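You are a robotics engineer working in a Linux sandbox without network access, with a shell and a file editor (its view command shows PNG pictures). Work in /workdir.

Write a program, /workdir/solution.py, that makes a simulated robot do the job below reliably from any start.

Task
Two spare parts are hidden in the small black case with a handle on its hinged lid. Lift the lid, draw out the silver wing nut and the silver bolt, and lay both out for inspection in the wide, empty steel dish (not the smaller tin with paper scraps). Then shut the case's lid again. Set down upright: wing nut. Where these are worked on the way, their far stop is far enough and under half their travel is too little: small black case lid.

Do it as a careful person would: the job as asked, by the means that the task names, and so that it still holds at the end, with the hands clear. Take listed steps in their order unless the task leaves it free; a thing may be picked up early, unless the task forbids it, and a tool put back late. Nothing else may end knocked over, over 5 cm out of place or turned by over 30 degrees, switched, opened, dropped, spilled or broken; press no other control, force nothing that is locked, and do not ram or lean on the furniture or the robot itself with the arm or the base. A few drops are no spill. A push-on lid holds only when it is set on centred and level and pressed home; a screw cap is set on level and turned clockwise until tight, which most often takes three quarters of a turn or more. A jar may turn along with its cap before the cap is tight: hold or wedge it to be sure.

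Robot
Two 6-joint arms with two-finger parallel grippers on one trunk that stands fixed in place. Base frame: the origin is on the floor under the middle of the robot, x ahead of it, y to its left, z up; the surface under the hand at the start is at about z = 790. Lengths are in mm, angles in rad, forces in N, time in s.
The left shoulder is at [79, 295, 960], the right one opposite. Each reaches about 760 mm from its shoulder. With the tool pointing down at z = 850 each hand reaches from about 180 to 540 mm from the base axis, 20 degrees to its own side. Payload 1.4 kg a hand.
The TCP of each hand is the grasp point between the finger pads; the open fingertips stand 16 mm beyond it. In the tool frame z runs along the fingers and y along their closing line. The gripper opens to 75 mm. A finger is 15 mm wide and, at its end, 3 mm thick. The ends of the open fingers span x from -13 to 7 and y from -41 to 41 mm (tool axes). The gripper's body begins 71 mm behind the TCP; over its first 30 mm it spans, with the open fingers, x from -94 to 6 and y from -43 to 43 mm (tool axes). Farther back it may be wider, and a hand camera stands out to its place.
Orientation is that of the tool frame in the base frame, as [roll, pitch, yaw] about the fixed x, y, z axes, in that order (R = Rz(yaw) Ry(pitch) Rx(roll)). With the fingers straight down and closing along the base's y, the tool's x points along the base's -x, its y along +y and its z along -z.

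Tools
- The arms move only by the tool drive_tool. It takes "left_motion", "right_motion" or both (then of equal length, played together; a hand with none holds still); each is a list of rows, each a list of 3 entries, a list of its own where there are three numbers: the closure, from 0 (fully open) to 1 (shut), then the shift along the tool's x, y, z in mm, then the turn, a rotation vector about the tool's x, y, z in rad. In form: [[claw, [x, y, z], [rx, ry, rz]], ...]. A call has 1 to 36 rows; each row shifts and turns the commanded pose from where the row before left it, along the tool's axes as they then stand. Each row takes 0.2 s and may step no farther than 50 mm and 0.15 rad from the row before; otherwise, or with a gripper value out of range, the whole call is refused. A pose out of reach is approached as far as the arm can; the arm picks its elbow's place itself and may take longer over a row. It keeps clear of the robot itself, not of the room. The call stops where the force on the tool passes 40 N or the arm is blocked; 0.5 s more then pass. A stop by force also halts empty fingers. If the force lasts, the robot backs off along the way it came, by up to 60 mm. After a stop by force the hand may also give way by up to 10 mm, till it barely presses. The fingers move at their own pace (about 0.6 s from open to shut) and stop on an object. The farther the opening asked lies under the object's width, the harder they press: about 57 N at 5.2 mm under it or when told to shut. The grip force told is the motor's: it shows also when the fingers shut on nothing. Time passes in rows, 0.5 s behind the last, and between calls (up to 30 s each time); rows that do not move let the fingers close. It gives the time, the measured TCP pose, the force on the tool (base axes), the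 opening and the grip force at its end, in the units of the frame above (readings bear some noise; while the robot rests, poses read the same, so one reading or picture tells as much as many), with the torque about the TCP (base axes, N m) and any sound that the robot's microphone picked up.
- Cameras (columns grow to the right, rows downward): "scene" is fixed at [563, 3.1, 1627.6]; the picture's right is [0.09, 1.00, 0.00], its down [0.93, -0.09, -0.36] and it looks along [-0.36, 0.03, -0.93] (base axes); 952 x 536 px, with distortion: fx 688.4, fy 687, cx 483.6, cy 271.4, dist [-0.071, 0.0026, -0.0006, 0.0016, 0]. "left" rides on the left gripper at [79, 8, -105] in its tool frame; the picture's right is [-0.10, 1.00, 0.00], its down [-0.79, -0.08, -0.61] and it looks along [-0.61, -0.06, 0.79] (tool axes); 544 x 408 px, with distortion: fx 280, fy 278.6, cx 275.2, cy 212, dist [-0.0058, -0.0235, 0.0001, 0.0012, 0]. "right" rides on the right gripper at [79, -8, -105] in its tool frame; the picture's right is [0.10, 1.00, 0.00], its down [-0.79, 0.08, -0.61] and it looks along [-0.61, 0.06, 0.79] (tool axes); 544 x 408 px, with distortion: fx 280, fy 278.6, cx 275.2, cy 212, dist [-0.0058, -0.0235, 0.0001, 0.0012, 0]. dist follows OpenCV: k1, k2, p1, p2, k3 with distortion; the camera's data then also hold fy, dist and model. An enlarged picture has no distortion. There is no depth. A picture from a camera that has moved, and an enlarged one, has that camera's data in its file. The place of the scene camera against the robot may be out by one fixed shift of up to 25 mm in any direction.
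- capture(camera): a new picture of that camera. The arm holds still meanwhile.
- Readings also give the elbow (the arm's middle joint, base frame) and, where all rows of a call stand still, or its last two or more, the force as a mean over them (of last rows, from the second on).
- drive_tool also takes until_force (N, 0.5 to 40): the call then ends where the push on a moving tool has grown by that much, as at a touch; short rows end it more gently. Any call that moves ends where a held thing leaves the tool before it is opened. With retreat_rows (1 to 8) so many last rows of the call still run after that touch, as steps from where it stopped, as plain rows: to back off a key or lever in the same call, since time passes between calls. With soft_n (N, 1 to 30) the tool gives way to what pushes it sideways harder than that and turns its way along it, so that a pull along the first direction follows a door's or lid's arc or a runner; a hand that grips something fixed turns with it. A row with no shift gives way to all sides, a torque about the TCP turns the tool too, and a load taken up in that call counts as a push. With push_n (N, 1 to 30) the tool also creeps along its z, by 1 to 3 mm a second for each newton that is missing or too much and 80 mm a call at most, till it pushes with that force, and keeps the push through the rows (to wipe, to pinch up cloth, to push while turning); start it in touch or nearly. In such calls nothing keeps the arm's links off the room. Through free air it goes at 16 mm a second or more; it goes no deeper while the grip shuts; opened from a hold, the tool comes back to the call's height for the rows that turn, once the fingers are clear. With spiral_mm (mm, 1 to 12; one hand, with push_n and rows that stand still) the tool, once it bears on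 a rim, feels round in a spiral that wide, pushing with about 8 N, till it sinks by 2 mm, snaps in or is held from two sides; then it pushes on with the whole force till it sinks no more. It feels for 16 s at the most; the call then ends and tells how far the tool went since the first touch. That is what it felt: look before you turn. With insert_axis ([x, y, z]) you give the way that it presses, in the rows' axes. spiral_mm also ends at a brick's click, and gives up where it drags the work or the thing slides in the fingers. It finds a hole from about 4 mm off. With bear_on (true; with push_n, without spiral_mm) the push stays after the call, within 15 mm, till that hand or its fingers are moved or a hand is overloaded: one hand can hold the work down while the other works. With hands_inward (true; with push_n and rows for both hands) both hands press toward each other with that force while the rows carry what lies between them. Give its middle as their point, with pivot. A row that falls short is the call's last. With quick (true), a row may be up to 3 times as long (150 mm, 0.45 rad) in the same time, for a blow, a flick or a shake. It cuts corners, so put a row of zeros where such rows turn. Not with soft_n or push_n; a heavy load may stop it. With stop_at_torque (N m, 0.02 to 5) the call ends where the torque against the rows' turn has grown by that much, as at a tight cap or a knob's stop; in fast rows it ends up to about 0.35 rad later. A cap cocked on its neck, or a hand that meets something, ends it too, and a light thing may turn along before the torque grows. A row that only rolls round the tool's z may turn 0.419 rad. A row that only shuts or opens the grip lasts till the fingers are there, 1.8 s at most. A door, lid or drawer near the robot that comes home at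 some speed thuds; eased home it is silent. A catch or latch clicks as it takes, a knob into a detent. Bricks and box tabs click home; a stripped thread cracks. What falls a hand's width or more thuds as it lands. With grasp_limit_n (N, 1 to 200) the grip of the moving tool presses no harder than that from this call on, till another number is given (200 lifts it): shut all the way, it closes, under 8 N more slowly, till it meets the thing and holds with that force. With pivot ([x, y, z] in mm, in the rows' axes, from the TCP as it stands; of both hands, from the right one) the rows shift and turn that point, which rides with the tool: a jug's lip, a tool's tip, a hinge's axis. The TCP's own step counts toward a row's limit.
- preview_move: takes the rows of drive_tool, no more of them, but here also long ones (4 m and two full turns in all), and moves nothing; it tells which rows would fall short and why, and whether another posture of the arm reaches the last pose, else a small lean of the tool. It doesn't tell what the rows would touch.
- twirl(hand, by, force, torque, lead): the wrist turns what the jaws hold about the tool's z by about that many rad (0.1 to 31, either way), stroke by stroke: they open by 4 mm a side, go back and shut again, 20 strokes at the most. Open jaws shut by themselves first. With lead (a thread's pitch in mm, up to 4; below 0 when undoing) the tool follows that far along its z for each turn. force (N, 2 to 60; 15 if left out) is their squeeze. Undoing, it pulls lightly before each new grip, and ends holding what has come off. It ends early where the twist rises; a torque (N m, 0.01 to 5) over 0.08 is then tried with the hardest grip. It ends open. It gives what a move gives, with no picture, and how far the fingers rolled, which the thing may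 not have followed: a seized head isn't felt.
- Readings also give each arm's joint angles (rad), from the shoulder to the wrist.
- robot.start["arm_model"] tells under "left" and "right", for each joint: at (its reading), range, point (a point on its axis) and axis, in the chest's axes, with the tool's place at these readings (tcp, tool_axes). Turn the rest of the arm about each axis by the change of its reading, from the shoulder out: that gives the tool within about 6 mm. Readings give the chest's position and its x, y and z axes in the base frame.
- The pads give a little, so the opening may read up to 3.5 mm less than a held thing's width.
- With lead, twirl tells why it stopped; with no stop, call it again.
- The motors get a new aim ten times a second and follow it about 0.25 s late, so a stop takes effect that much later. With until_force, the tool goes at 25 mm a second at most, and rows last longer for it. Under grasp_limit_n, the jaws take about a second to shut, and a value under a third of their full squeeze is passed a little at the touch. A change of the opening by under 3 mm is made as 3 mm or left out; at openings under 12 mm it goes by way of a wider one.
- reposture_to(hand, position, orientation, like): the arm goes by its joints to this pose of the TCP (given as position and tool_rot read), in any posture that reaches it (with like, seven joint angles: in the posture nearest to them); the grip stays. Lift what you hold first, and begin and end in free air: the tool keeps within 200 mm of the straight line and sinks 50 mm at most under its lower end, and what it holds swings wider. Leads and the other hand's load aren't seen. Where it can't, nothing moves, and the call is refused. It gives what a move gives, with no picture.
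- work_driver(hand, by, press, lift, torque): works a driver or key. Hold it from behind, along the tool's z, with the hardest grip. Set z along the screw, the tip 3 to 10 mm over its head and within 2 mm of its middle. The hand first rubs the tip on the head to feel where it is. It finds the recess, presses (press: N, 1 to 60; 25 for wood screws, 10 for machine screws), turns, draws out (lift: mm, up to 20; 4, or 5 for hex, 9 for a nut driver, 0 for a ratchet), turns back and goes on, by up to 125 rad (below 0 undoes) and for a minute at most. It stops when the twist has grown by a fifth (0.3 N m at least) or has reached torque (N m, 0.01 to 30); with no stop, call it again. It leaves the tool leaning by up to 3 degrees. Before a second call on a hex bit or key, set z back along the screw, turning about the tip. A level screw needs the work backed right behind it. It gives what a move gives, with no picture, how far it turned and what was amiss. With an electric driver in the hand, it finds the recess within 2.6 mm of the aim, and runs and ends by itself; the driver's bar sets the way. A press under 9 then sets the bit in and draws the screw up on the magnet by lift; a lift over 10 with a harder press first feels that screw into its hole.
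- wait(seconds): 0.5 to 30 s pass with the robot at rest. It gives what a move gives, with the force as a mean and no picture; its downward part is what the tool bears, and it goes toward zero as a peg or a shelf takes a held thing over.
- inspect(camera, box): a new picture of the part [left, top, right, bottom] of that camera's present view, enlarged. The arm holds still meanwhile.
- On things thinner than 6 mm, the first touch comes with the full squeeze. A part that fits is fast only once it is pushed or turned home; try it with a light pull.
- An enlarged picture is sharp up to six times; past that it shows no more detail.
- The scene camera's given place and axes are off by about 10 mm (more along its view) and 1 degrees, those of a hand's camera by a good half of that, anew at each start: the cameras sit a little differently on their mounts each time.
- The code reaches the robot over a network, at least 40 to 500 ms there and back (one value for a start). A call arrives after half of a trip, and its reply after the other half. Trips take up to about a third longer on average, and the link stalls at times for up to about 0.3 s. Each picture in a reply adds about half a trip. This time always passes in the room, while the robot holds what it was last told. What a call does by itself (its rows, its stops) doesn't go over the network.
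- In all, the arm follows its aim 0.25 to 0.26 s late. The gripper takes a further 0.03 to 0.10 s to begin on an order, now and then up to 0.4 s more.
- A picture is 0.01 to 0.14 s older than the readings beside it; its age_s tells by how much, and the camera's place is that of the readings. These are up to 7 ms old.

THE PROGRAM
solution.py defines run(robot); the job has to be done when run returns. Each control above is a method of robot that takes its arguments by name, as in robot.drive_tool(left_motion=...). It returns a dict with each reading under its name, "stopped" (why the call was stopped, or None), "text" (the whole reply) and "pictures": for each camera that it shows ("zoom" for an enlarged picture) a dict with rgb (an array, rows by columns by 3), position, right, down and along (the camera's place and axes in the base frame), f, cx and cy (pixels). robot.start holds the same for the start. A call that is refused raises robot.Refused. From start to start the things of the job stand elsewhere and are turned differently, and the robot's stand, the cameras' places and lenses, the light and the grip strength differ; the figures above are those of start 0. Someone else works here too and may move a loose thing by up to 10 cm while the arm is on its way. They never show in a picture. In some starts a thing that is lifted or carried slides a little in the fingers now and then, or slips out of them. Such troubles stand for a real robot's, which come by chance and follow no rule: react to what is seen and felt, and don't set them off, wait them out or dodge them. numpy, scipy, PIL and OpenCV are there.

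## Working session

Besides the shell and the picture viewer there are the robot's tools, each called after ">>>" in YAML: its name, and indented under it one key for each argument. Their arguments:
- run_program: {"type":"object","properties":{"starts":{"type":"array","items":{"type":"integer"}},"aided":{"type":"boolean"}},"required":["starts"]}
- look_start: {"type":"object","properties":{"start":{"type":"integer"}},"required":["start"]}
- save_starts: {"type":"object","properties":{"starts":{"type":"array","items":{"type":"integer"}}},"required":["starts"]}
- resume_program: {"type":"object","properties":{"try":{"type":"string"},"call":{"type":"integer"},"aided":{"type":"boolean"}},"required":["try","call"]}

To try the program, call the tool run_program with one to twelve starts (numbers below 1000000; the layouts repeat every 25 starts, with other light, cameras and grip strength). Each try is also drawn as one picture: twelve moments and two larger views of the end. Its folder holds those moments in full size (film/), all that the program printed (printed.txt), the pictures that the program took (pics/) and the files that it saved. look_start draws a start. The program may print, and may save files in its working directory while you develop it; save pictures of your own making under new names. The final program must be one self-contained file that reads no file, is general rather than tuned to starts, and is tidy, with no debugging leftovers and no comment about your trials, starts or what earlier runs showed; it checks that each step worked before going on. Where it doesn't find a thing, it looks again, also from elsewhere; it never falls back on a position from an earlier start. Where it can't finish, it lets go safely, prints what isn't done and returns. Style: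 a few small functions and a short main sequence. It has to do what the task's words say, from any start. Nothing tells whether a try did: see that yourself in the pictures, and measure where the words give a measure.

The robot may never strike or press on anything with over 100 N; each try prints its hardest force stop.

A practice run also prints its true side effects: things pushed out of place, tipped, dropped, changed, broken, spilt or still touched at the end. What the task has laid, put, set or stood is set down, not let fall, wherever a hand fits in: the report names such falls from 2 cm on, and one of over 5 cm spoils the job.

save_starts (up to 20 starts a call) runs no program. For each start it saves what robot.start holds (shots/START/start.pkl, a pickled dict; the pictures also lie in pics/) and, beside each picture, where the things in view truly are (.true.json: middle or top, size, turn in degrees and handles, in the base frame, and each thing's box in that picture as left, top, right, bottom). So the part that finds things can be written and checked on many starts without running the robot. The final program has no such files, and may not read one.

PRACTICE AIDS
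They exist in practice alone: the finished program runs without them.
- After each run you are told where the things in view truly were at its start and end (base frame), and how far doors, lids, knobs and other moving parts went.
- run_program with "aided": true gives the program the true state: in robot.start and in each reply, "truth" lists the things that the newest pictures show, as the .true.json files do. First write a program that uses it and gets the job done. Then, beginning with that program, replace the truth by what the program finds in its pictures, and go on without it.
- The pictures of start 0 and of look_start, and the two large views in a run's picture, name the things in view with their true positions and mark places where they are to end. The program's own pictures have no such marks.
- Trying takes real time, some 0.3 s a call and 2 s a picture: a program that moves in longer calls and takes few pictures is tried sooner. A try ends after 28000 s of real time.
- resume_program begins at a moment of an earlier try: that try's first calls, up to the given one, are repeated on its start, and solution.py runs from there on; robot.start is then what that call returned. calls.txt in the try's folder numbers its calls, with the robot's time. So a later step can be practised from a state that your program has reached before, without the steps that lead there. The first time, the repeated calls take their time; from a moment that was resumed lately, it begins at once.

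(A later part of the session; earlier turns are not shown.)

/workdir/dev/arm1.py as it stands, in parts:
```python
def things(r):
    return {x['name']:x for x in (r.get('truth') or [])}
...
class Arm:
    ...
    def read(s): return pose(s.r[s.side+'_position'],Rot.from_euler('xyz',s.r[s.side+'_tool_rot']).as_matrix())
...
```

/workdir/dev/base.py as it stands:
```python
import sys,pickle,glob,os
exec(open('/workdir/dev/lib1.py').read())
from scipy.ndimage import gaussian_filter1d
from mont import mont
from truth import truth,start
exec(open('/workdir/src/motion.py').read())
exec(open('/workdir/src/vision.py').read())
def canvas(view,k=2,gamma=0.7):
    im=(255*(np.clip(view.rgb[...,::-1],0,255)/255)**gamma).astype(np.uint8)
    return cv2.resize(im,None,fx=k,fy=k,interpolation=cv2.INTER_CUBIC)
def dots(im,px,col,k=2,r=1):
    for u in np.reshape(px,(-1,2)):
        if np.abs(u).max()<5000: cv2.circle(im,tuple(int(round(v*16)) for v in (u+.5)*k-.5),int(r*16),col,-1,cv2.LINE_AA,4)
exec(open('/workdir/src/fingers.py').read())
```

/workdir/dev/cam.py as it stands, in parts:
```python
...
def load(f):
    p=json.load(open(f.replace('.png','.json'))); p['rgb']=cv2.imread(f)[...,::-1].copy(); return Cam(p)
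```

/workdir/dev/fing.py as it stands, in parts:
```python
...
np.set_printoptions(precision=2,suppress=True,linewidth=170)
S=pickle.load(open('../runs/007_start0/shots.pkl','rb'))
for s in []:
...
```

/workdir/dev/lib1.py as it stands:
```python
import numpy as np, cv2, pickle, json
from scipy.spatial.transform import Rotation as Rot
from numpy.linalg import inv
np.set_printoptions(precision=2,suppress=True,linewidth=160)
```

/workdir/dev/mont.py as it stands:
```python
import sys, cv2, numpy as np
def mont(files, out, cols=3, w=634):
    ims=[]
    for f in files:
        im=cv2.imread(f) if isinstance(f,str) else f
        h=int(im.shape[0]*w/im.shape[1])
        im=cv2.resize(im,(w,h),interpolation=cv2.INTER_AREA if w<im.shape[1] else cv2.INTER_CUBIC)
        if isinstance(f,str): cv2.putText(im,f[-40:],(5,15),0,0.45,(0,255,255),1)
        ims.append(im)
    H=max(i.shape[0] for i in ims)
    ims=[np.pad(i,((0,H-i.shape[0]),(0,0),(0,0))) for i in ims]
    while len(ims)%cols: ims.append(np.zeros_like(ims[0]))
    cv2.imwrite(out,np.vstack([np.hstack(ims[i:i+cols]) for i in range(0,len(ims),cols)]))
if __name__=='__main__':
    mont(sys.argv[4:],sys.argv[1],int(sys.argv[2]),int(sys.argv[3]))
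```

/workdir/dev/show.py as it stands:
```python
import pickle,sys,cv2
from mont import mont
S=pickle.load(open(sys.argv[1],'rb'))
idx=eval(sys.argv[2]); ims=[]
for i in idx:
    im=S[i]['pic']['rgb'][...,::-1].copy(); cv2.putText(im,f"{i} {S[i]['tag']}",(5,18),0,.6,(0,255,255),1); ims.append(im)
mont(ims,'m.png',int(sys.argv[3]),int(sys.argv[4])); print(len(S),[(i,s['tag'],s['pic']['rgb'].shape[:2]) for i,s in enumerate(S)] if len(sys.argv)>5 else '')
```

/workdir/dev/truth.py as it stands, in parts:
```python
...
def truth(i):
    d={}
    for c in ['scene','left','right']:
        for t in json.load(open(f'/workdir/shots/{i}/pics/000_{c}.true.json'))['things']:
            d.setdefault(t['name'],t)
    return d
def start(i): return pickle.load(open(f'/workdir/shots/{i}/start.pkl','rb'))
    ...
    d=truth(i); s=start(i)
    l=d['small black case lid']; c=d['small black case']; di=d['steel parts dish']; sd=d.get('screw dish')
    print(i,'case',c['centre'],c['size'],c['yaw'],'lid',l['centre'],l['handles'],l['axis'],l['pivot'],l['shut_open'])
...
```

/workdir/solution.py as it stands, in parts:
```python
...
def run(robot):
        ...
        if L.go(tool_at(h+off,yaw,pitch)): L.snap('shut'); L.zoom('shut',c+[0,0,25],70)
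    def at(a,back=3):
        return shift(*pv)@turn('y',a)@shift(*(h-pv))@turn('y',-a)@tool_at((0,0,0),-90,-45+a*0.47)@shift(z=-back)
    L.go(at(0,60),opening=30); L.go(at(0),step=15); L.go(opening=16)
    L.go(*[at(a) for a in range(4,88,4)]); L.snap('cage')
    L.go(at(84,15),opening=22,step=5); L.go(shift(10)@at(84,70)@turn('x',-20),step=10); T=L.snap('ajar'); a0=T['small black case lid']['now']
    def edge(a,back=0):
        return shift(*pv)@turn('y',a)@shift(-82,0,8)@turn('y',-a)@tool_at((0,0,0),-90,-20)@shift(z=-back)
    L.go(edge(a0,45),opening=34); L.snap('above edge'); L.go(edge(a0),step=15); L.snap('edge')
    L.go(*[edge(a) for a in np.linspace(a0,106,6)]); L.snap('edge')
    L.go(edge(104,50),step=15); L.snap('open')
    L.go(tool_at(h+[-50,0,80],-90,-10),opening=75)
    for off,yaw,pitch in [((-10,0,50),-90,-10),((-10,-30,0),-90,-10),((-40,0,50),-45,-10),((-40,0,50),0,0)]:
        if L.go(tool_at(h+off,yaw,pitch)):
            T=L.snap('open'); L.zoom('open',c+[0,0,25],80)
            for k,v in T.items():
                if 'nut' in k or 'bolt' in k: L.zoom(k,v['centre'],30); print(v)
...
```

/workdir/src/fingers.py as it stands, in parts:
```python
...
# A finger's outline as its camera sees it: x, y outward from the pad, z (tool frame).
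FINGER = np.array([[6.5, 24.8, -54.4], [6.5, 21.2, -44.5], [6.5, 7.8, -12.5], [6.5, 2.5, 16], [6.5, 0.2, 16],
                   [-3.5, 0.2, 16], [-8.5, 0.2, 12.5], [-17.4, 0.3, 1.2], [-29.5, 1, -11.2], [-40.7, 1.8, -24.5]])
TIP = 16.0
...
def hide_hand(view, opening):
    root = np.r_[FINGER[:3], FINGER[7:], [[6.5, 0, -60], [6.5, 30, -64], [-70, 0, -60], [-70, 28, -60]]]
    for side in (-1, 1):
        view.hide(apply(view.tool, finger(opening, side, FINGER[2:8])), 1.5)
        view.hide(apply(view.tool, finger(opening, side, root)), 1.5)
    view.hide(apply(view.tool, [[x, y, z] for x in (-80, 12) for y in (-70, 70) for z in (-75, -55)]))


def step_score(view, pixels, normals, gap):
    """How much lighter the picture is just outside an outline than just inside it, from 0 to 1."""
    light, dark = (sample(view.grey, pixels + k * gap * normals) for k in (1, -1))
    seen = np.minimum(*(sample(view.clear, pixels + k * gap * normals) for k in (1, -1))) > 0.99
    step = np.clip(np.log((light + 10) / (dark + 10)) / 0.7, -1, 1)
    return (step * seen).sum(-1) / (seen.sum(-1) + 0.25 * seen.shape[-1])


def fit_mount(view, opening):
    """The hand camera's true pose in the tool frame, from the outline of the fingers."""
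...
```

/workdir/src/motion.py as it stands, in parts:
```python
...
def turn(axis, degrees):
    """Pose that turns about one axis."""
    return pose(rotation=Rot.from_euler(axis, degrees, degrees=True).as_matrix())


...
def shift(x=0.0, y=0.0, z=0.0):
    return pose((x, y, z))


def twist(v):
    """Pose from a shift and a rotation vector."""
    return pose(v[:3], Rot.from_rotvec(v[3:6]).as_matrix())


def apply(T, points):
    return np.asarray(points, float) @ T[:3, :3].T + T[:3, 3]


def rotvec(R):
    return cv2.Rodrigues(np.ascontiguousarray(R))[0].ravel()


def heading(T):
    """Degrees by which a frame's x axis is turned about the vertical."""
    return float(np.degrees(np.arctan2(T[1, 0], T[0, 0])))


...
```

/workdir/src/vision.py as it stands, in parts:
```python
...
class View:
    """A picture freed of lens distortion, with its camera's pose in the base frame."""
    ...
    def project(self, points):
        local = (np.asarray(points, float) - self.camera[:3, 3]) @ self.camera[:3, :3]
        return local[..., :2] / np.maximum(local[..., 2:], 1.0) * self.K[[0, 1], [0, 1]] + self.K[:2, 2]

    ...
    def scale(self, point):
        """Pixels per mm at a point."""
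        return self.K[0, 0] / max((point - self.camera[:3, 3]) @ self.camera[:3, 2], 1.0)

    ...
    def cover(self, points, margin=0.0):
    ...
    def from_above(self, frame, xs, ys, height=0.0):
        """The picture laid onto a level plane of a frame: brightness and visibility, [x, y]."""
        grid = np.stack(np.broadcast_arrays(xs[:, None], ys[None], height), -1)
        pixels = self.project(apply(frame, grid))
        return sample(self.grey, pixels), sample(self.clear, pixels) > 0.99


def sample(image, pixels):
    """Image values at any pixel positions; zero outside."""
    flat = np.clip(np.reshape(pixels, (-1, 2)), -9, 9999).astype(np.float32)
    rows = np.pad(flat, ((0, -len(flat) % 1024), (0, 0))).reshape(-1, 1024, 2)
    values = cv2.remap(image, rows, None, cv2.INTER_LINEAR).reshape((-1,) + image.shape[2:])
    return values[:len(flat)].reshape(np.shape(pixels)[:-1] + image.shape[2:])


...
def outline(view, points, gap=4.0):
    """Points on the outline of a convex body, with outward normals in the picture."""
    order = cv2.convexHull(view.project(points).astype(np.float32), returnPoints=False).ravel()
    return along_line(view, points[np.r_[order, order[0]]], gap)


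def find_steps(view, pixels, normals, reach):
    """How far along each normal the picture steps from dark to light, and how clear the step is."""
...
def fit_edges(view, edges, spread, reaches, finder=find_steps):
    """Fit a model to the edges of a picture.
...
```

View /workdir/dev/m.png

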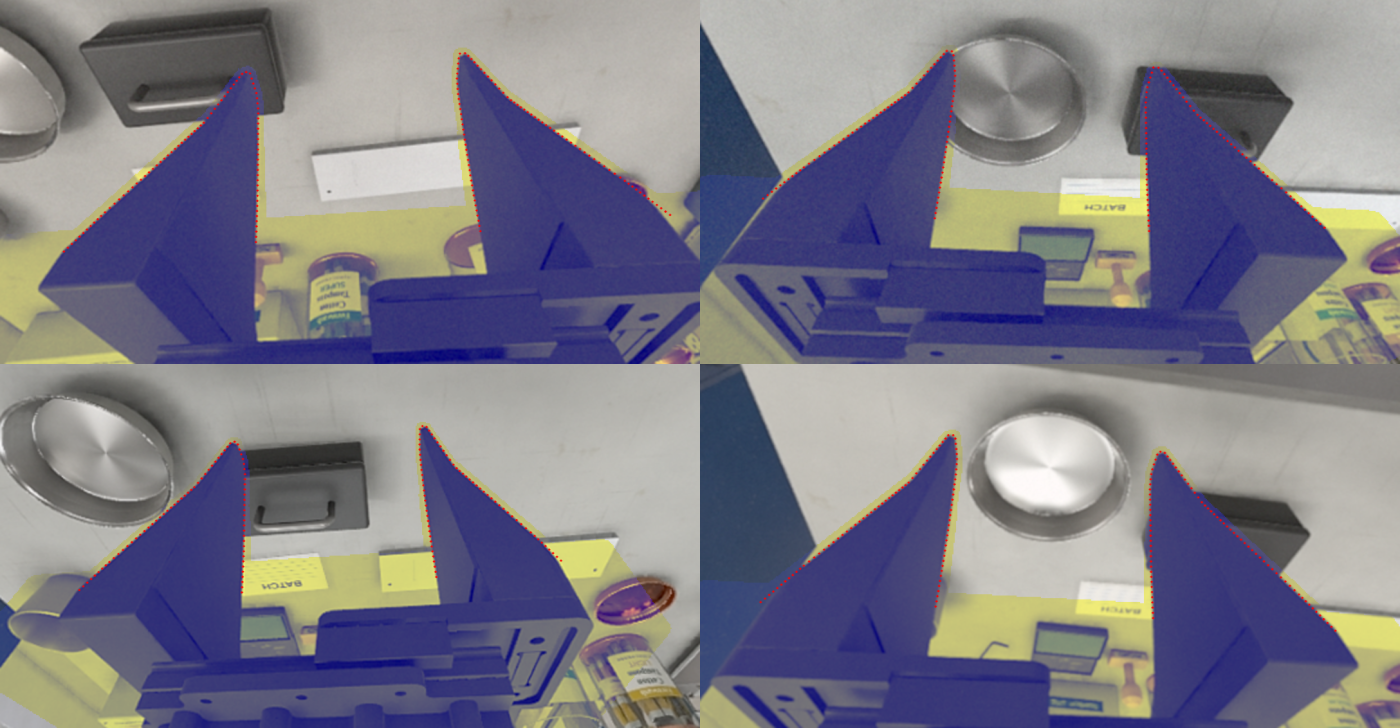

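```bash
cd /workdir; python3 - <<'E'
s=open('src/fingers.py').read()
s=s.replace('''FINGER = np.array([[6.5, 24.8, -54.4], [6.5, 21.2, -44.5], [6.5, 7.8, -12.5], [6.5, 2.5, 16], [6.5, 0.2, 16],
                   [-3.5, 0.2, 16], [-8.5, 0.2, 12.5], [-17.4, 0.3, 1.2], [-29.5, 1, -11.2], [-40.7, 1.8, -24.5]])''',
'''FINGER = np.array([[6.5, 21.2, -44.5], [6.5, 7.8, -12.5], [6.5, 2.5, 16], [6.5, 0.2, 16], [-3.5, 0.2, 16],
                   [-8.5, 0.2, 12.5], [-17.4, 0.3, 1.2], [-29.5, 1, -11.2], [-40.7, 1.8, -24.5]])''')
s=s.replace("np.r_[FINGER[:3], FINGER[7:],","np.r_[FINGER[:2], FINGER[6:],").replace("FINGER[2:8]","FINGER[1:7]")
s=s.replace("for x in (-80, 12) for y in (-70, 70) for z in (-75, -55)","for x in (-20, 15) for y in (-70, 70) for z in (-90, -64)")
open('src/fingers.py','w').write(s)
E
cd dev; cat > fitcase.py <<'E'
from base import *
from scipy.optimize import least_squares
S=pickle.load(open('../runs/007_start0/shots.pkl','rb'))
v=View(S[0]['pic']); v.tool=S[0]['tool']; M,sh=fit_mount(v,75); print(M[:3,3],sh)
def ring(hx,hy,r,z,n=6):
    a=np.linspace(0,np.pi/2,n); out=[]
    for k,(sx,sy) in enumerate([(1,1),(-1,1),(-1,-1),(1,-1)]):
        out.append(np.c_[sx*(hx-r)+r*np.cos(a+k*np.pi/2),sy*(hy-r)+r*np.sin(a+k*np.pi/2),np.full(n,z)])
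    return np.vstack(out)
names='fx fy tx ty rc rf lx ly lo z0 z1 lrc r0 r1 px pz top'.split()
g0=np.array([40,70,40,70,5,2,41,71,0,36,46,6,2,4,41,36,36.]); gs=np.array([2,2,.3,.05,3,2,2,2,2,1,3,3,2,2,.5,.5,.3])
def bodies(g,ang):
    fx,fy,tx,ty,rc,rf,lx,ly,lo,z0,z1,lrc,r0,r1,px,pz,top=g
    A=np.linspace(0,np.pi/2,4)
    base=np.vstack([ring(fx-rf*(1-np.sin(a)),fy-rf*(1-np.sin(a)),max(rc-rf*(1-np.sin(a)),.1),rf*(1-np.cos(a))) for a in A]+[ring(tx,ty,rc,top)])
    lid=np.vstack([ring(lx-r*(1-np.sin(a)),ly-r*(1-np.sin(a)),max(lrc-r*(1-np.sin(a)),.1),z+s*r*(1-np.cos(a))) for a in A for r,z,s in((r0,z0,1),(r1,z1,-1))])+[lo,0,0]
    H=shift(px,0,pz)@turn('y',ang)@shift(-px,0,-pz)
    return base,apply(H,lid),H
def edgepts(view,C,g,ang):
    B=bodies(g,ang); out=[]
    hand=apply(C@B[2],[[x,y,z] for x in(-4,4) for y in(-40,40) for z in(46,82)])
    hinge=apply(C,[[x,y,z] for x in(38,46) for y in(-48,48) for z in(31,41)])
    for k in(0,1):
        P=apply(C,B[k]); px=view.project(P); o=cv2.convexHull(px.astype(np.float32),returnPoints=False).ravel(); o=np.r_[o,o[0]]
        px=px[o]; run=np.r_[0,np.cumsum(np.linalg.norm(np.diff(px,axis=0),axis=1)+1e-9)]; at=np.arange(1,run[-1],3); j=np.searchsorted(run,at)-1; f=((at-run[j])/(run[j+1]-run[j]))[:,None]
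        n=((px[j+1]-px[j])/(run[j+1]-run[j])[:,None])[:,::-1]*[1,-1]; u=view.project(P[o[j]]*(1-f)+P[o[j+1]]*f)
        m=(1-view.cover(apply(C,B[1-k]),1.5))*(1-view.cover(hand,1))*(1-view.cover(hinge,1))*view.clear
        ok=sample(m.astype(np.float32),u)>.99
        out.append((k,o[j][ok],o[j+1][ok],f[ok],n[ok]))
    return out
def pts(E,C,g,ang):
    B=bodies(g,ang); return apply(C,np.vstack([B[k][a]*(1-f)+B[k][b]*f for k,a,b,f,n in E]))
V=[]
for i,s in enumerate(S):
    if s['cam']!='left' or s['tag'] not in('shut','open','ajar','above edge'): continue
    v=View(s['pic']); v.tool=s['tool']; v.camera=v.tool@M; hide_hand(v,s['opening'])
    c=s['truth']['small black case']; C=shift(*c['centre'][:2],790)@turn('z',c['yaw']+90); ang=s['truth']['small black case lid']['now']
    V.append([i,v,C,ang,C.copy()])
g=g0.copy()
for it,reach in enumerate([25,16,10,6,4,3,2,2,2]):
    D=[]
    for i,v,C,ang,C0 in V:
        E=edgepts(v,C,g,ang); n=np.vstack([e[4] for e in E]); u=v.project(pts(E,C,g,ang)); off,w=find_steps(v,u,n,reach); D.append((E,n,u+n*off[:,None],w))
    free=it>=3
    def res(x):
        gg=g+x[:len(g)]*free; r=[(gg-g0)/gs*.5+x[:len(g)]*(not free)]
        for k,((i,v,C,ang,C0),(E,n,t,w)) in enumerate(zip(V,D)):
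            y=x[len(g)+6*k:][:6]; r.append(((v.project(pts(E,C@twist(y),gg,ang))-t)*n).sum(1)*w); r.append(y*[.1,.1,.1,20,20,20]*(reach/8))
        return np.concatenate(r)
    r=least_squares(res,np.zeros(len(g)+6*len(V)),loss='cauchy',f_scale=reach/5,x_scale='jac',max_nfev=6)
    g=g+r.x[:len(g)]*free
    for k,q in enumerate(V): q[2]=q[2]@twist(r.x[len(g)+6*k:][:6])
    print(it,np.median(np.abs(r.fun)))
print(dict(zip(names,g.round(2).tolist())))
ims=[]
for (i,v,C,ang,C0),(E,n,t,w) in zip(V,D):
    true_tool=C0@inv(C)@v.tool; e=((v.project(pts(E,C,g,ang))-t)*n).sum(1)
    print(i,'true-read',true_tool[:3,3]-v.tool[:3,3],np.degrees(rotvec(true_tool[:3,:3]@v.tool[:3,:3].T)),len(e),np.median(np.abs(e)).round(2))
    if i in(7,11,15,33):
        im=canvas(v,2); dots(im,v.project(pts(E,C,g,ang)),(0,0,255)); H=C@bodies(g,ang)[2]
        dots(im,v.project(apply(H,[[x,y,78+z] for y in range(-30,31,5) for x,z in((0,0),)]+[[0,y,z] for y in(-36,36) for z in range(46,74,4)])),(0,255,0),2,2); ims.append(im)
mont(ims,'m.png',2,800)
E
time python3 fitcase.py
```

```text
[ 71.15   6.32 -96.77] 0.9662921348314607
0 2.0642716509120778
1 1.105382214692852
2 0.505629602683529
3 0.18897823845816092
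4 0.10920814439871676
5 0.07963019382398492
6 0.07315590564660548
7 0.0704909850016775
8 0.07193151891645982
{'fx': 40.17, 'fy': 69.5, 'tx': 40.22, 'ty': 69.86, 'rc': 3.87, 'rf': 2.12, 'lx': 41.02, 'ly': 71.19, 'lo': 0.01, 'z0': 35.67, 'z1': 46.55, 'lrc': 4.61, 'r0': 2.52, 'r1': 3.65, 'px': 41.1, 'pz': 35.72, 'top': 35.86}
4 true-read [ 0.91  9.04 -2.58] [1.69 0.48 1.29] 118 0.22
5 true-read [ 9.94 11.15 -1.04] [-2.57  3.48 -0.17] 278 0.97
6 true-read [-0.13 12.68 -1.73] [ 0.75 -0.   -0.23] 110 0.14
7 true-read [-2.43  4.92 -2.29] [ 0.52 -1.14 -0.47] 237 0.14
8 true-read [ 1.42  6.59 -0.24] [3.21 0.67 1.09] 92 0.06
9 true-read [ 0.73  1.42 -0.57] [3.24 0.33 1.08] 217 0.03
10 true-read [10.51 14.81 -6.14] [-0.45  2.52 -1.54] 120 1.11
11 true-read [13.97 14.81  7.59] [-0.81  5.61  0.94] 187 0.78
12 true-read [-5.87  7.42  0.12] [ 3.45 -1.25  1.54] 89 0.3
13 true-read [-0.1   4.42 -3.48] [-0.46 -0.11  0.74] 205 0.97
15 true-read [-0.5   9.09 -1.69] [1.62 0.55 1.89] 150 0.1
16 true-read [-1.54  8.56 -2.23] [ 2.29 -0.53  1.43] 192 0.11
19 true-read [-2.31  7.64 -0.7 ] [ 2.39 -0.22  1.11] 215 0.12
20 true-read [-1.89  7.77 -0.85] [ 2.64 -0.91  0.43] 250 0.22
21 true-read [-0.05  6.39 -2.28] [1.83 0.2  0.73] 263 0.08
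24 true-read [ 2.89  6.71 -1.29] [3.13 1.23 0.86] 210 0.05
25 true-read [ 2.89  6.58 -1.55] [2.46 1.3  1.  ] 191 0.04
28 true-read [-2.46  8.78 -2.27] [ 1.89 -1.37  0.21] 239 0.22
29 true-read [ 8.57  6.69 -0.35] [ 0.71  3.17 -0.19] 291 1.0
32 true-read [ 0.68 10.12 -0.33] [ 1.37  0.27 -0.24] 118 0.13
33 true-read [ 1.33 -7.71 -0.13] [2.73 0.5  0.06] 245 0.73
real	1m57.554s
user	2m6.378s
sys	0m0.192s
```

View /workdir/dev/m.png

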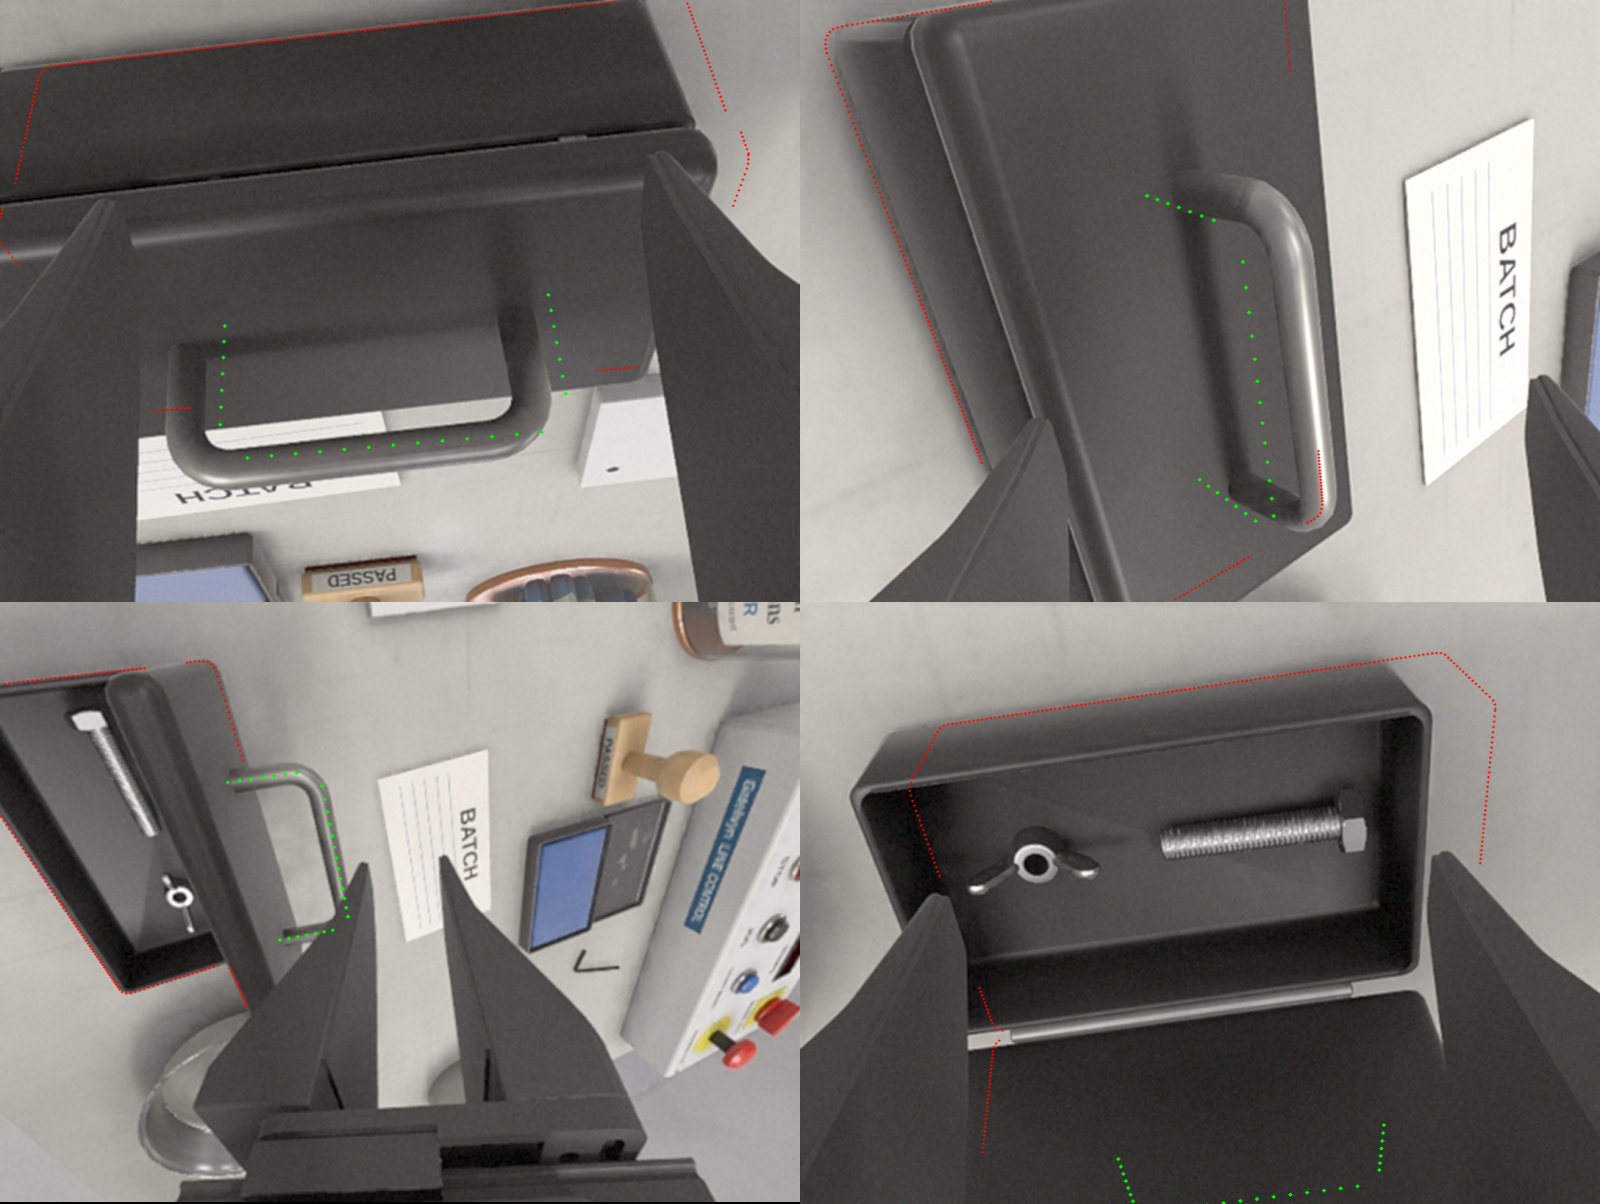

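```bash
cd /workdir
cat > src/case.py <<'E'
# ---------------------------------------------------------------- the case

# Case frame: origin in the middle of its foot, x toward the hinge, z up.
HINGE = np.array([41.0, 0.0, 36.0])
HANDLE = np.array([0.0, 0.0, 78.0])
LID_EDGE = np.array([-41.0, 0.0, 41.0])
CASE_FLOOR = 4.0


def rounded_block(half_x, half_y, low, high, corner, low_edge, high_edge):
    """Points on a block with rounded corners and edges."""
    points = []
    for z, edge, up in ((low, low_edge, 1), (high, high_edge, -1)):
        for b in np.linspace(0, np.pi / 2, 4):
            radius = corner - edge * (1 - np.sin(b))
            for a in np.radians(np.arange(7.5, 360, 15)):
                points.append([np.sign(np.cos(a)) * (half_x - corner) + radius * np.cos(a),
                               np.sign(np.sin(a)) * (half_y - corner) + radius * np.sin(a),
                               z + up * edge * (1 - np.cos(b))])
    return np.array(points)


def block(xs, ys, zs):
    return np.array([[x, y, z] for x in xs for y in ys for z in zs], float)


BASE = rounded_block(40.2, 69.9, 0, 35.9, 4, 2, 0)
LID = rounded_block(41, 71.2, 35.8, 46.5, 4.6, 2.5, 3.6)
BARS = [block((-4, 4), ys, zs) for ys, zs in (((-40, 40), (72, 82)), ((-40, -30), (46, 80)), ((30, 40), (46, 80)))]
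BARREL = block((38, 46), (-48, 48), (31, 41))


def lid_frame(angle):
    return shift(*HINGE) @ turn("y", angle) @ shift(*-HINGE)


def case_outline(view, frame, angle):
    """Visible outline points of base and lid, each in its own frame, and their normals."""
    lid = frame @ lid_frame(angle)
    small = view.cover(apply(frame, BARREL), 1)
    for bar in BARS:
        small |= view.cover(apply(lid, bar), 1)
    found = []
    for own, body, other in ((frame, BASE, apply(lid, LID)), (lid, LID, apply(frame, BASE))):
        points, normals = outline(view, apply(own, body), max(2.0, 3 * view.scale(frame[:3, 3])))
        free = sample((small | view.cover(other, 2)).astype(np.float32), view.project(points)) < 0.01
        found.append((apply(inv(own), points[free]), normals[free]))
    return found[0][0], found[1][0], np.vstack([found[0][1], found[1][1]])


def fit_case(view, frame, angles, search=16.0, yaws=(0,)):
    """Pose of the case and angle of its lid near a guess, and the share of its outline that fits."""
    mm = view.scale(frame[:3, 3])
    moves = np.mgrid[-search:search + 1:4, -search:search + 1:4, 0:1].reshape(3, -1).T
    tries = []
    for angle in angles:
        for yaw in yaws:
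            turned = frame @ turn("z", yaw)
            base, lid, normals = case_outline(view, turned, angle)
            points = np.vstack([base, apply(lid_frame(angle), lid)])
            score = step_score(view, view.project(apply(turned, points + moves[:, None])), normals, max(2, 4 * mm))
            tries.append((score.max(), turned @ shift(*moves[score.argmax()]), angle))
    _, frame, angle = max(tries, key=lambda t: t[0])

    def edges(v):
        base, lid, normals = case_outline(view, frame @ twist(v), angle + v[6])
        return (lambda u: apply(frame @ twist(u), np.vstack([base, apply(lid_frame(angle + u[6]), lid)]))), normals

    reaches = [max(2, round(r * mm)) for r in (7, 5, 3, 2, 1, 1)]
    v, share = fit_edges(view, edges, [8, 8, 5, 0.04, 0.04, 0.06, 5 if len(angles) > 1 else 0.3], reaches)
    return frame @ twist(v), angle + v[6], share


def search_case(view, table):
    """The shut case anywhere on the table, or None."""
    xs, ys = np.arange(200, 700, 2.0), np.arange(-450, 500, 2.0)
    grey, seen = view.from_above(np.eye(4), xs, ys, table + 40)
    dark = (seen & (grey < 0.55 * np.percentile(grey[seen], 65))).astype(np.uint8)
    dark = cv2.morphologyEx(cv2.morphologyEx(dark, cv2.MORPH_CLOSE, np.ones((5, 5))), cv2.MORPH_OPEN, np.ones((7, 7)))
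    fits = []
    for blob in cv2.findContours(dark, cv2.RETR_EXTERNAL, cv2.CHAIN_APPROX_NONE)[0]:
        if 5000 < 4 * cv2.contourArea(blob) < 24000:
            (j, i), _, _ = cv2.minAreaRect(blob)
            frame, _, share = fit_case(view, shift(xs[0] + 2 * i, ys[0] + 2 * j, table), [0], 32, range(-48, 49, 8))
            fits.append((share, frame))
    share, frame = max(fits, key=lambda f: f[0], default=(0, None))
    return (frame if share > 0.6 else None), share
E
echo "exec(open('/workdir/src/case.py').read())" >> dev/base.py; cd dev; cat > t.py <<'E'
from base import *
import time
S=pickle.load(open('../runs/007_start0/shots.pkl','rb'))
v=View(S[0]['pic']); v.tool=S[0]['tool']; M,sh=fit_mount(v,75)
for i,s in enumerate(S):
    if s['cam']!='left' or s['tag'] not in('shut','open','ajar','above edge','edge','cage'): continue
    v=View(s['pic']); v.tool=s['tool']; v.camera=v.tool@M; hide_hand(v,s['opening'])
    c=s['truth']['small black case']; C0=shift(*c['centre'][:2],790)@turn('z',c['yaw']+90); ang=s['truth']['small black case lid']['now']
    t=time.time(); C,a,sh=fit_case(v,C0,[0] if ang<1 else range(0,101,10),24)
    tt=C0@inv(C)@v.tool
    print(i,s['tag'],tt[:3,3]-v.tool[:3,3],np.degrees(rotvec(tt[:3,:3]@v.tool[:3,:3].T)),'ang %.1f %.1f share %.2f t %.1f'%(ang,a,sh,time.time()-t))
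for i in range(15):
    s=start(i); c=truth(i)['small black case']['centre']; t=time.time()
    C,sh=search_case(View(s['pictures']['scene']),790)
    print(i,None if C is None else (C[:3,3]-[*c[:2],790],round(heading(C),1)),round(sh,2),round(time.time()-t,1))
E
python3 t.py
```

```text
4 shut [ 0.93 10.07 -2.84] [1.21 0.49 1.21] ang -0.0 0.0 share 0.83 t 0.0
5 shut [ 1.88 11.17 -3.94] [ 0.71 -0.12  0.57] ang -0.0 0.0 share 0.60 t 0.0
6 shut [ 3.17 14.73 -3.74] [-0.01  0.91 -0.89] ang -0.0 0.0 share 0.85 t 0.0
7 shut [ 4.42 11.43 -1.66] [1.38 2.83 0.22] ang -0.0 0.0 share 0.89 t 0.0
8 shut [ 0.33 11.7  -1.65] [0.96 0.32 1.31] ang -0.0 -0.0 share 0.95 t 0.0
9 shut [ 1.35  7.96 -0.56] [2.7  0.68 1.16] ang -0.0 -0.0 share 1.00 t 0.0
10 shut [ 8.93 12.6  -8.05] [-0.41  0.24  0.92] ang -0.0 0.0 share 0.78 t 0.0
11 shut [ 7.11 11.29 -7.  ] [0.54 0.11 1.82] ang -0.0 0.0 share 0.62 t 0.0
12 shut [-1.23  9.46  0.43] [2.5  0.89 0.85] ang -0.0 0.0 share 0.79 t 0.0
13 shut [-3.12  8.71 -1.52] [ 2.71 -0.37  0.95] ang -0.0 -0.0 share 0.49 t 0.0
14 cage [-8.79  9.36  1.12] [ 1.24 -0.07  2.36] ang 78.0 -1.3 share 0.86 t 0.0
15 ajar [-4.43  7.7  -3.41] [ 2.09 -0.69  1.61] ang 77.6 81.0 share 0.77 t 0.0
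16 above edge [-0.28 11.25  1.23] [ 2.56 -0.18  1.45] ang 77.6 79.4 share 0.83 t 0.0
17 edge [ 0.02  8.13 -0.59] [2.52 0.33 1.18] ang 77.6 79.2 share 0.84 t 0.0
18 edge [-4.7   5.99  0.6 ] [0.37 0.05 2.17] ang 100.0 0.2 share 1.00 t 0.0
19 open [ 2.87  7.44 -1.78] [2.6  1.97 1.  ] ang 100.0 102.9 share 0.98 t 0.0
20 open [1.09 7.3  2.33] [3.03 0.59 0.6 ] ang 100.0 103.5 share 0.95 t 0.0
21 open [ 0.61 10.44  2.79] [1.75 0.36 0.7 ] ang 100.0 104.7 share 0.86 t 0.0
24 open [ 2.08  4.84 -4.  ] [3.02 0.69 0.9 ] ang 100.0 90.1 share 0.97 t 0.1
25 open [ 1.85  4.93 -3.24] [2.64 0.31 1.  ] ang 100.0 91.0 share 0.92 t 0.1
28 open [1.46 7.21 0.2 ] [2.72 0.79 0.44] ang 100.0 102.8 share 0.87 t 0.0
29 open [ 0.92  9.19 -2.22] [1.58 0.49 0.51] ang 100.0 89.8 share 0.79 t 0.0
32 open [ 0.28 16.   -2.22] [-1.35 -0.19 -1.15] ang 100.0 94.2 share 0.72 t 0.0
33 open [-0.38  9.46 -0.87] [ 1.57 -0.2  -0.21] ang 100.0 80.0 share 0.82 t 0.0
0 None 0.58 0.2
1 (array([-19.92,   4.69,   0.19]), -0.2) 0.98 0.1
2 None 0 0.0
3 None 0.11 0.1Traceback (most recent call last):
  File "/workdir/dev/t.py", line 14, in <module>
    C,sh=search_case(View(s['pictures']['scene']),790)
         ~~~~~~~~~~~^^^^^^^^^^^^^^^^^^^^^^^^^^^^^^^^^^
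  File "<string>", line 84, in search_case
  File "<string>", line 61, in fit_case
  File "<string>", line 23, in step_score
  File "<string>", line 23, in <genexpr>
  File "<string>", line 62, in sample
cv2.error: OpenCV(4.12.0) /io/opencv/modules/imgproc/src/imgwarp.cpp:1703: error: (-215:Assertion failed) !_map1.empty() in function 'remap'
```

```bash
cd /workdir/dev; sed -i 's/rows = np.pad(flat, ((0, -len(flat) % 1024), (0, 0)))/rows = np.pad(flat, ((0, 1024 - len(flat) % 1024), (0, 0)))/' ../src/vision.py; cat >> base.py <<'E'
def draw_case(v,C,a,k=2):
    im=canvas(v,k); b,l,n=case_outline(v,C,a); px=v.project(apply(C,np.vstack([b,apply(lid_frame(a),l)])))
    ok=sample(v.clear,px)>.99; dots(im,px[ok],(0,0,255),k,1.5); return im
E
cat > t.py <<'E'
from base import *
S=pickle.load(open('../runs/007_start0/shots.pkl','rb'))
v=View(S[0]['pic']); v.tool=S[0]['tool']; M,sh=fit_mount(v,75); ims=[]
for i in (5,11,21,25):
    s=S[i]
    v=View(s['pic']); v.tool=s['tool']; v.camera=v.tool@M; hide_hand(v,s['opening'])
    c=s['truth']['small black case']; C0=shift(*c['centre'][:2],790)@turn('z',c['yaw']+90); ang=s['truth']['small black case lid']['now']
    C,a,sh=fit_case(v,C0,[ang],24); ims.append(draw_case(v,C,a))
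for i in (0,3):
    s=start(i); c=truth(i)['small black case']['centre']; v=View(s['pictures']['scene'])
    C,a,sh=fit_case(v,shift(*c[:2],790),[0],40,range(-48,49,8)); u=(v.project(C[:3,3])*4).astype(int); print(sh,C[:3,3],c)
    ims.append(draw_case(v,C,a,4)[u[1]-240:u[1]+240,u[0]-400:u[0]+400])
mont(ims,'m.png',2,750)
E
python3 t.py
```

```text
0.0 [362.62 114.25 790.  ] [400.0, 100.0, 808.0]
0.0 [470. 100. 790.] [450.0, 100.0, 808.0]
```

View /workdir/dev/m.png

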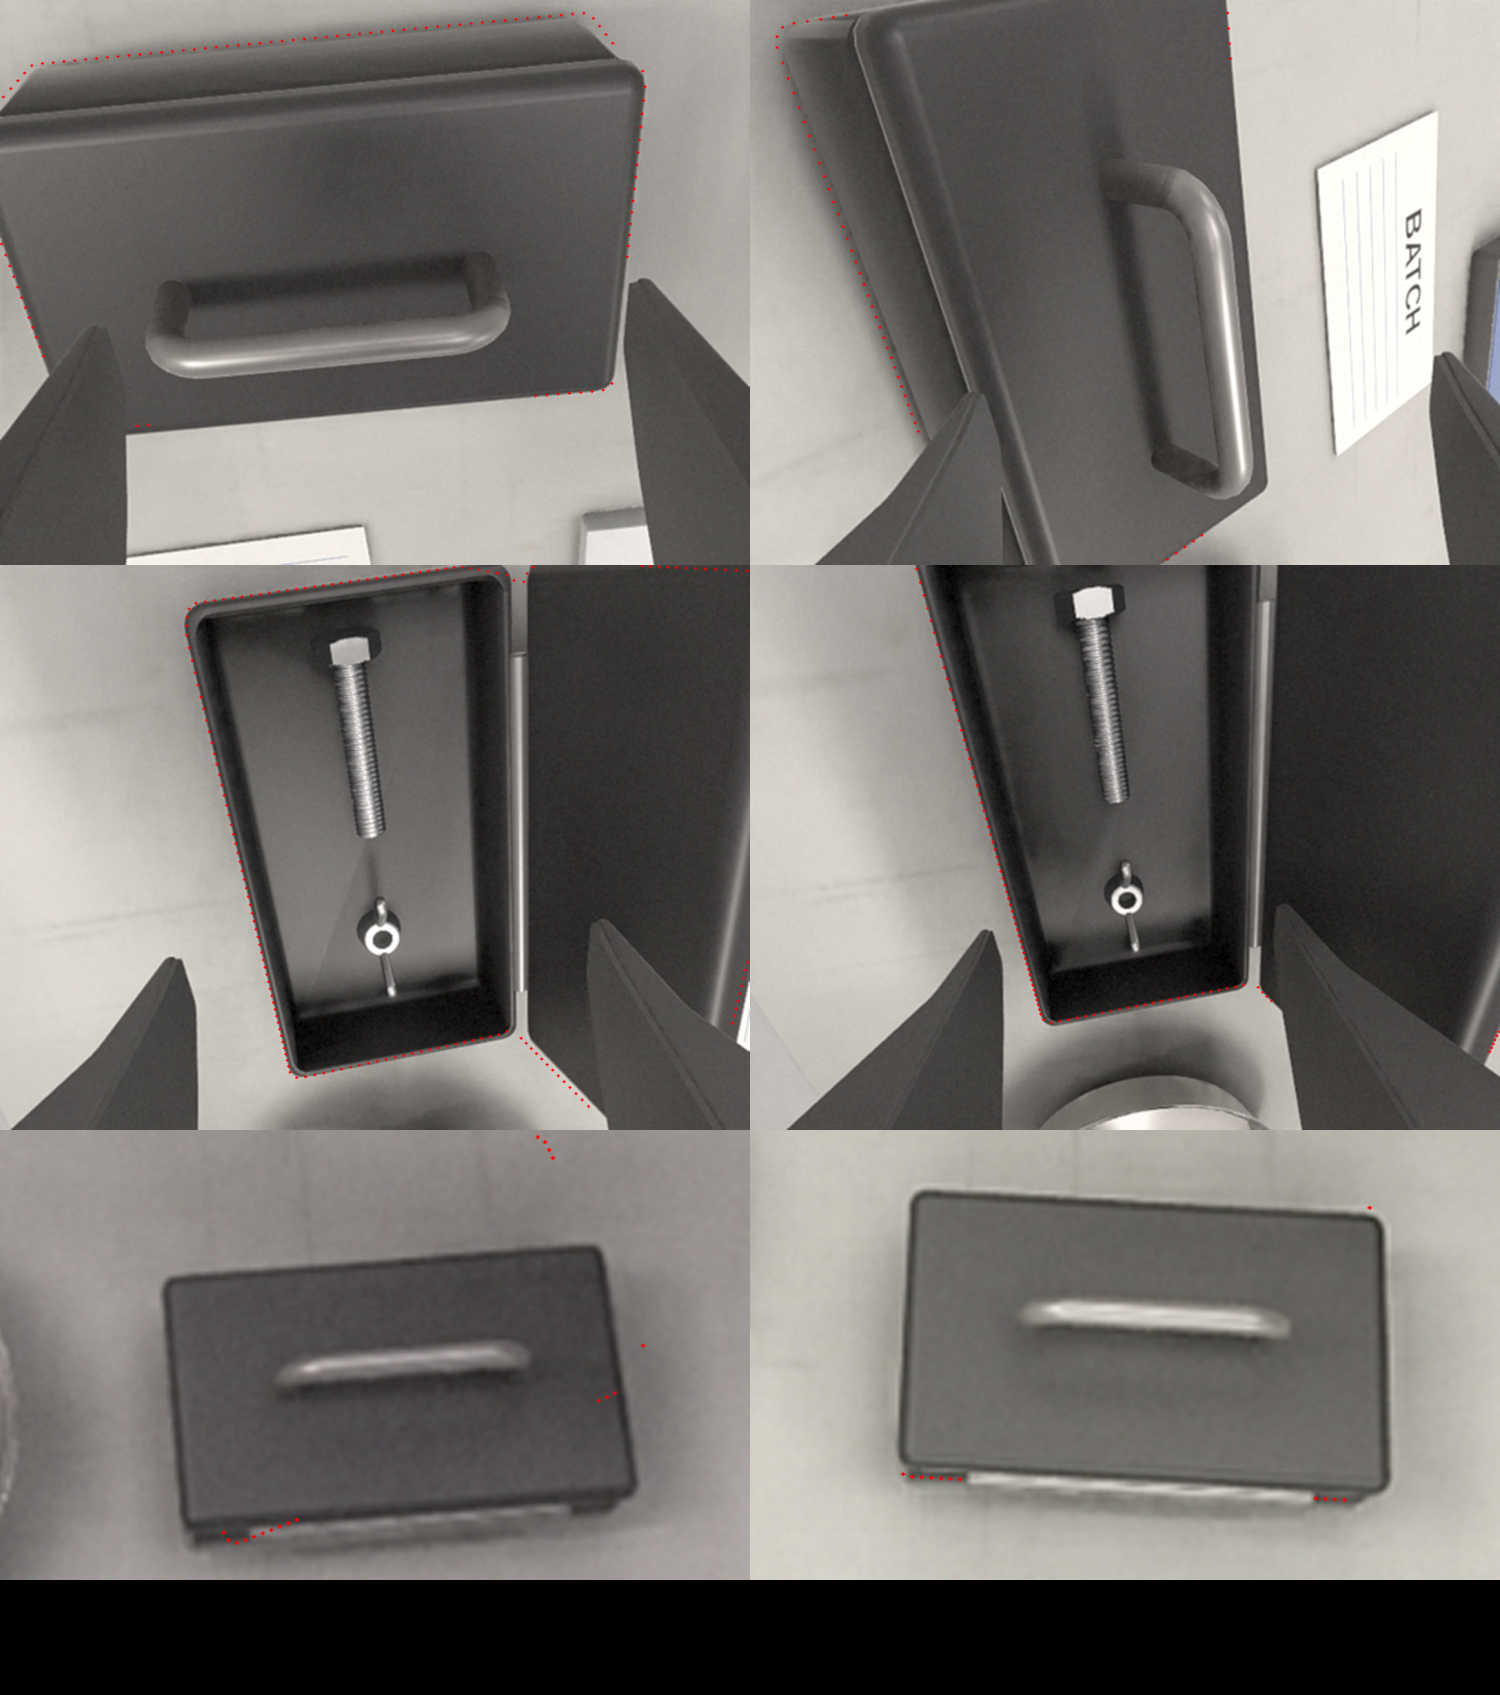

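```bash
cd /workdir/dev; python3 - <<'E'
s=open('fitcase.py').read()
s=s.replace("V.append([i,v,C,ang,C.copy()])","V.append([i,v,fit_case(v,C,[ang],24)[0],ang,C.copy()])")
s=s.replace("g0=np.array([40,70,40,70,5,2,41,71,0,36,46,6,2,4,41,36,36.]); gs=np.array([2,2,.3,.05,3,2,2,2,2,1,3,3,2,2,.5,.5,.3])","g0=np.array([40,70,40,70,4,2,41,71,0,38,47,5,2,4,41,36,36.]); gs=np.array([2,2,.3,.02,3,2,2,2,2,3,3,3,2,2,.5,.5,.3])")
s=s.replace("enumerate([25,16,10,6,4,3,2,2,2])","enumerate([10,8,6,4,3,2,2])").replace("free=it>=3","free=it>=1")
s=s.replace("m=(1-view.cover(apply(C,B[1-k]),1.5))*","m=(1-view.cover(apply(C,B[1-k]),0 if k else 1))*")
s=s.replace("ok=sample(m.astype(np.float32),u)>.99","ok=(sample(m.astype(np.float32),u+n*1.5)>.99)&((B[k][o[j]]*(1-f)+B[k][o[j+1]]*f)[:,2]>5)")
s=s.replace("def bodies(g,ang):","import functools\ndef bodies(g,ang): return bod(tuple(g),ang)\n@functools.lru_cache(200)\ndef bod(g,ang):")
s=s.replace("in(7,11,15,33)","in(7,13,21,33)").replace("mont(ims,'m.png',2,800)","mont(ims,'m.png',2,700)")
open('fitcase.py','w').write(s)
E
time python3 fitcase.py | tail -n +8
```

```text
6 0.0647070941968618
{'fx': 40.26, 'fy': 69.14, 'tx': 39.95, 'ty': 70.0, 'rc': 4.94, 'rf': 1.96, 'lx': 40.72, 'ly': 70.63, 'lo': -0.2, 'z0': 36.8, 'z1': 47.68, 'lrc': 4.8, 'r0': 2.83, 'r1': 3.51, 'px': 41.21, 'pz': 36.01, 'top': 34.07}
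4 true-read [ 2.36  5.59 -2.24] [3.39 0.71 1.13] 64 0.05
5 true-read [ 2.82  5.72 -2.49] [3.24 0.98 1.12] 128 0.04
6 true-read [ 3.18  8.29 -4.9 ] [2.97 0.85 1.64] 45 0.08
7 true-read [ 2.47  7.78 -3.11] [2.47 1.41 1.78] 55 0.17
8 true-read [ 1.11  5.72 -0.4 ] [3.3  0.64 1.08] 145 0.08
9 true-read [ 1.19  5.89 -0.69] [3.25 0.76 1.06] 221 0.03
10 true-read [ 4.67  8.36 -5.43] [ 1.99 -0.02  1.2 ] 73 0.1
11 true-read [ 7.08 10.23 -6.69] [0.94 0.28 1.11] 25 0.07
12 true-read [ 0.41  4.78 -1.24] [3.22 0.88 1.24] 43 0.09
13 true-read [ 0.12  4.15 -1.13] [3.55 1.01 1.46] 93 0.07
15 true-read [ 0.13  8.95 -6.33] [1.22 1.11 1.99] 120 0.08
16 true-read [-1.34 10.62 -0.29] [ 2.49 -0.75  1.46] 202 0.09
19 true-read [-0.09  6.8  -2.4 ] [2.65 0.55 1.08] 226 0.09
20 true-read [ 0.18  6.6  -0.45] [3.02 0.01 0.67] 275 0.1
21 true-read [-1.21  8.74 -0.83] [ 1.96 -0.75  0.73] 265 0.09
24 true-read [ 3.05  8.43 -0.82] [3.15 0.77 0.87] 225 0.05
25 true-read [ 3.44  7.31 -0.9 ] [3.2  1.21 0.9 ] 217 0.04
28 true-read [ 1.02  6.18 -0.79] [3.34 0.56 0.54] 191 0.08
29 true-read [ 0.72  6.34 -1.94] [3.33 0.24 0.5 ] 230 0.08
32 true-read [ 2.54  5.07 -0.62] [3.67 1.03 0.51] 64 0.07
33 true-read [ 2.13  5.36 -1.32] [3.46 0.88 0.39] 128 0.08
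real	0m9.422s
user	0m14.028s
sys	0m0.288s
```

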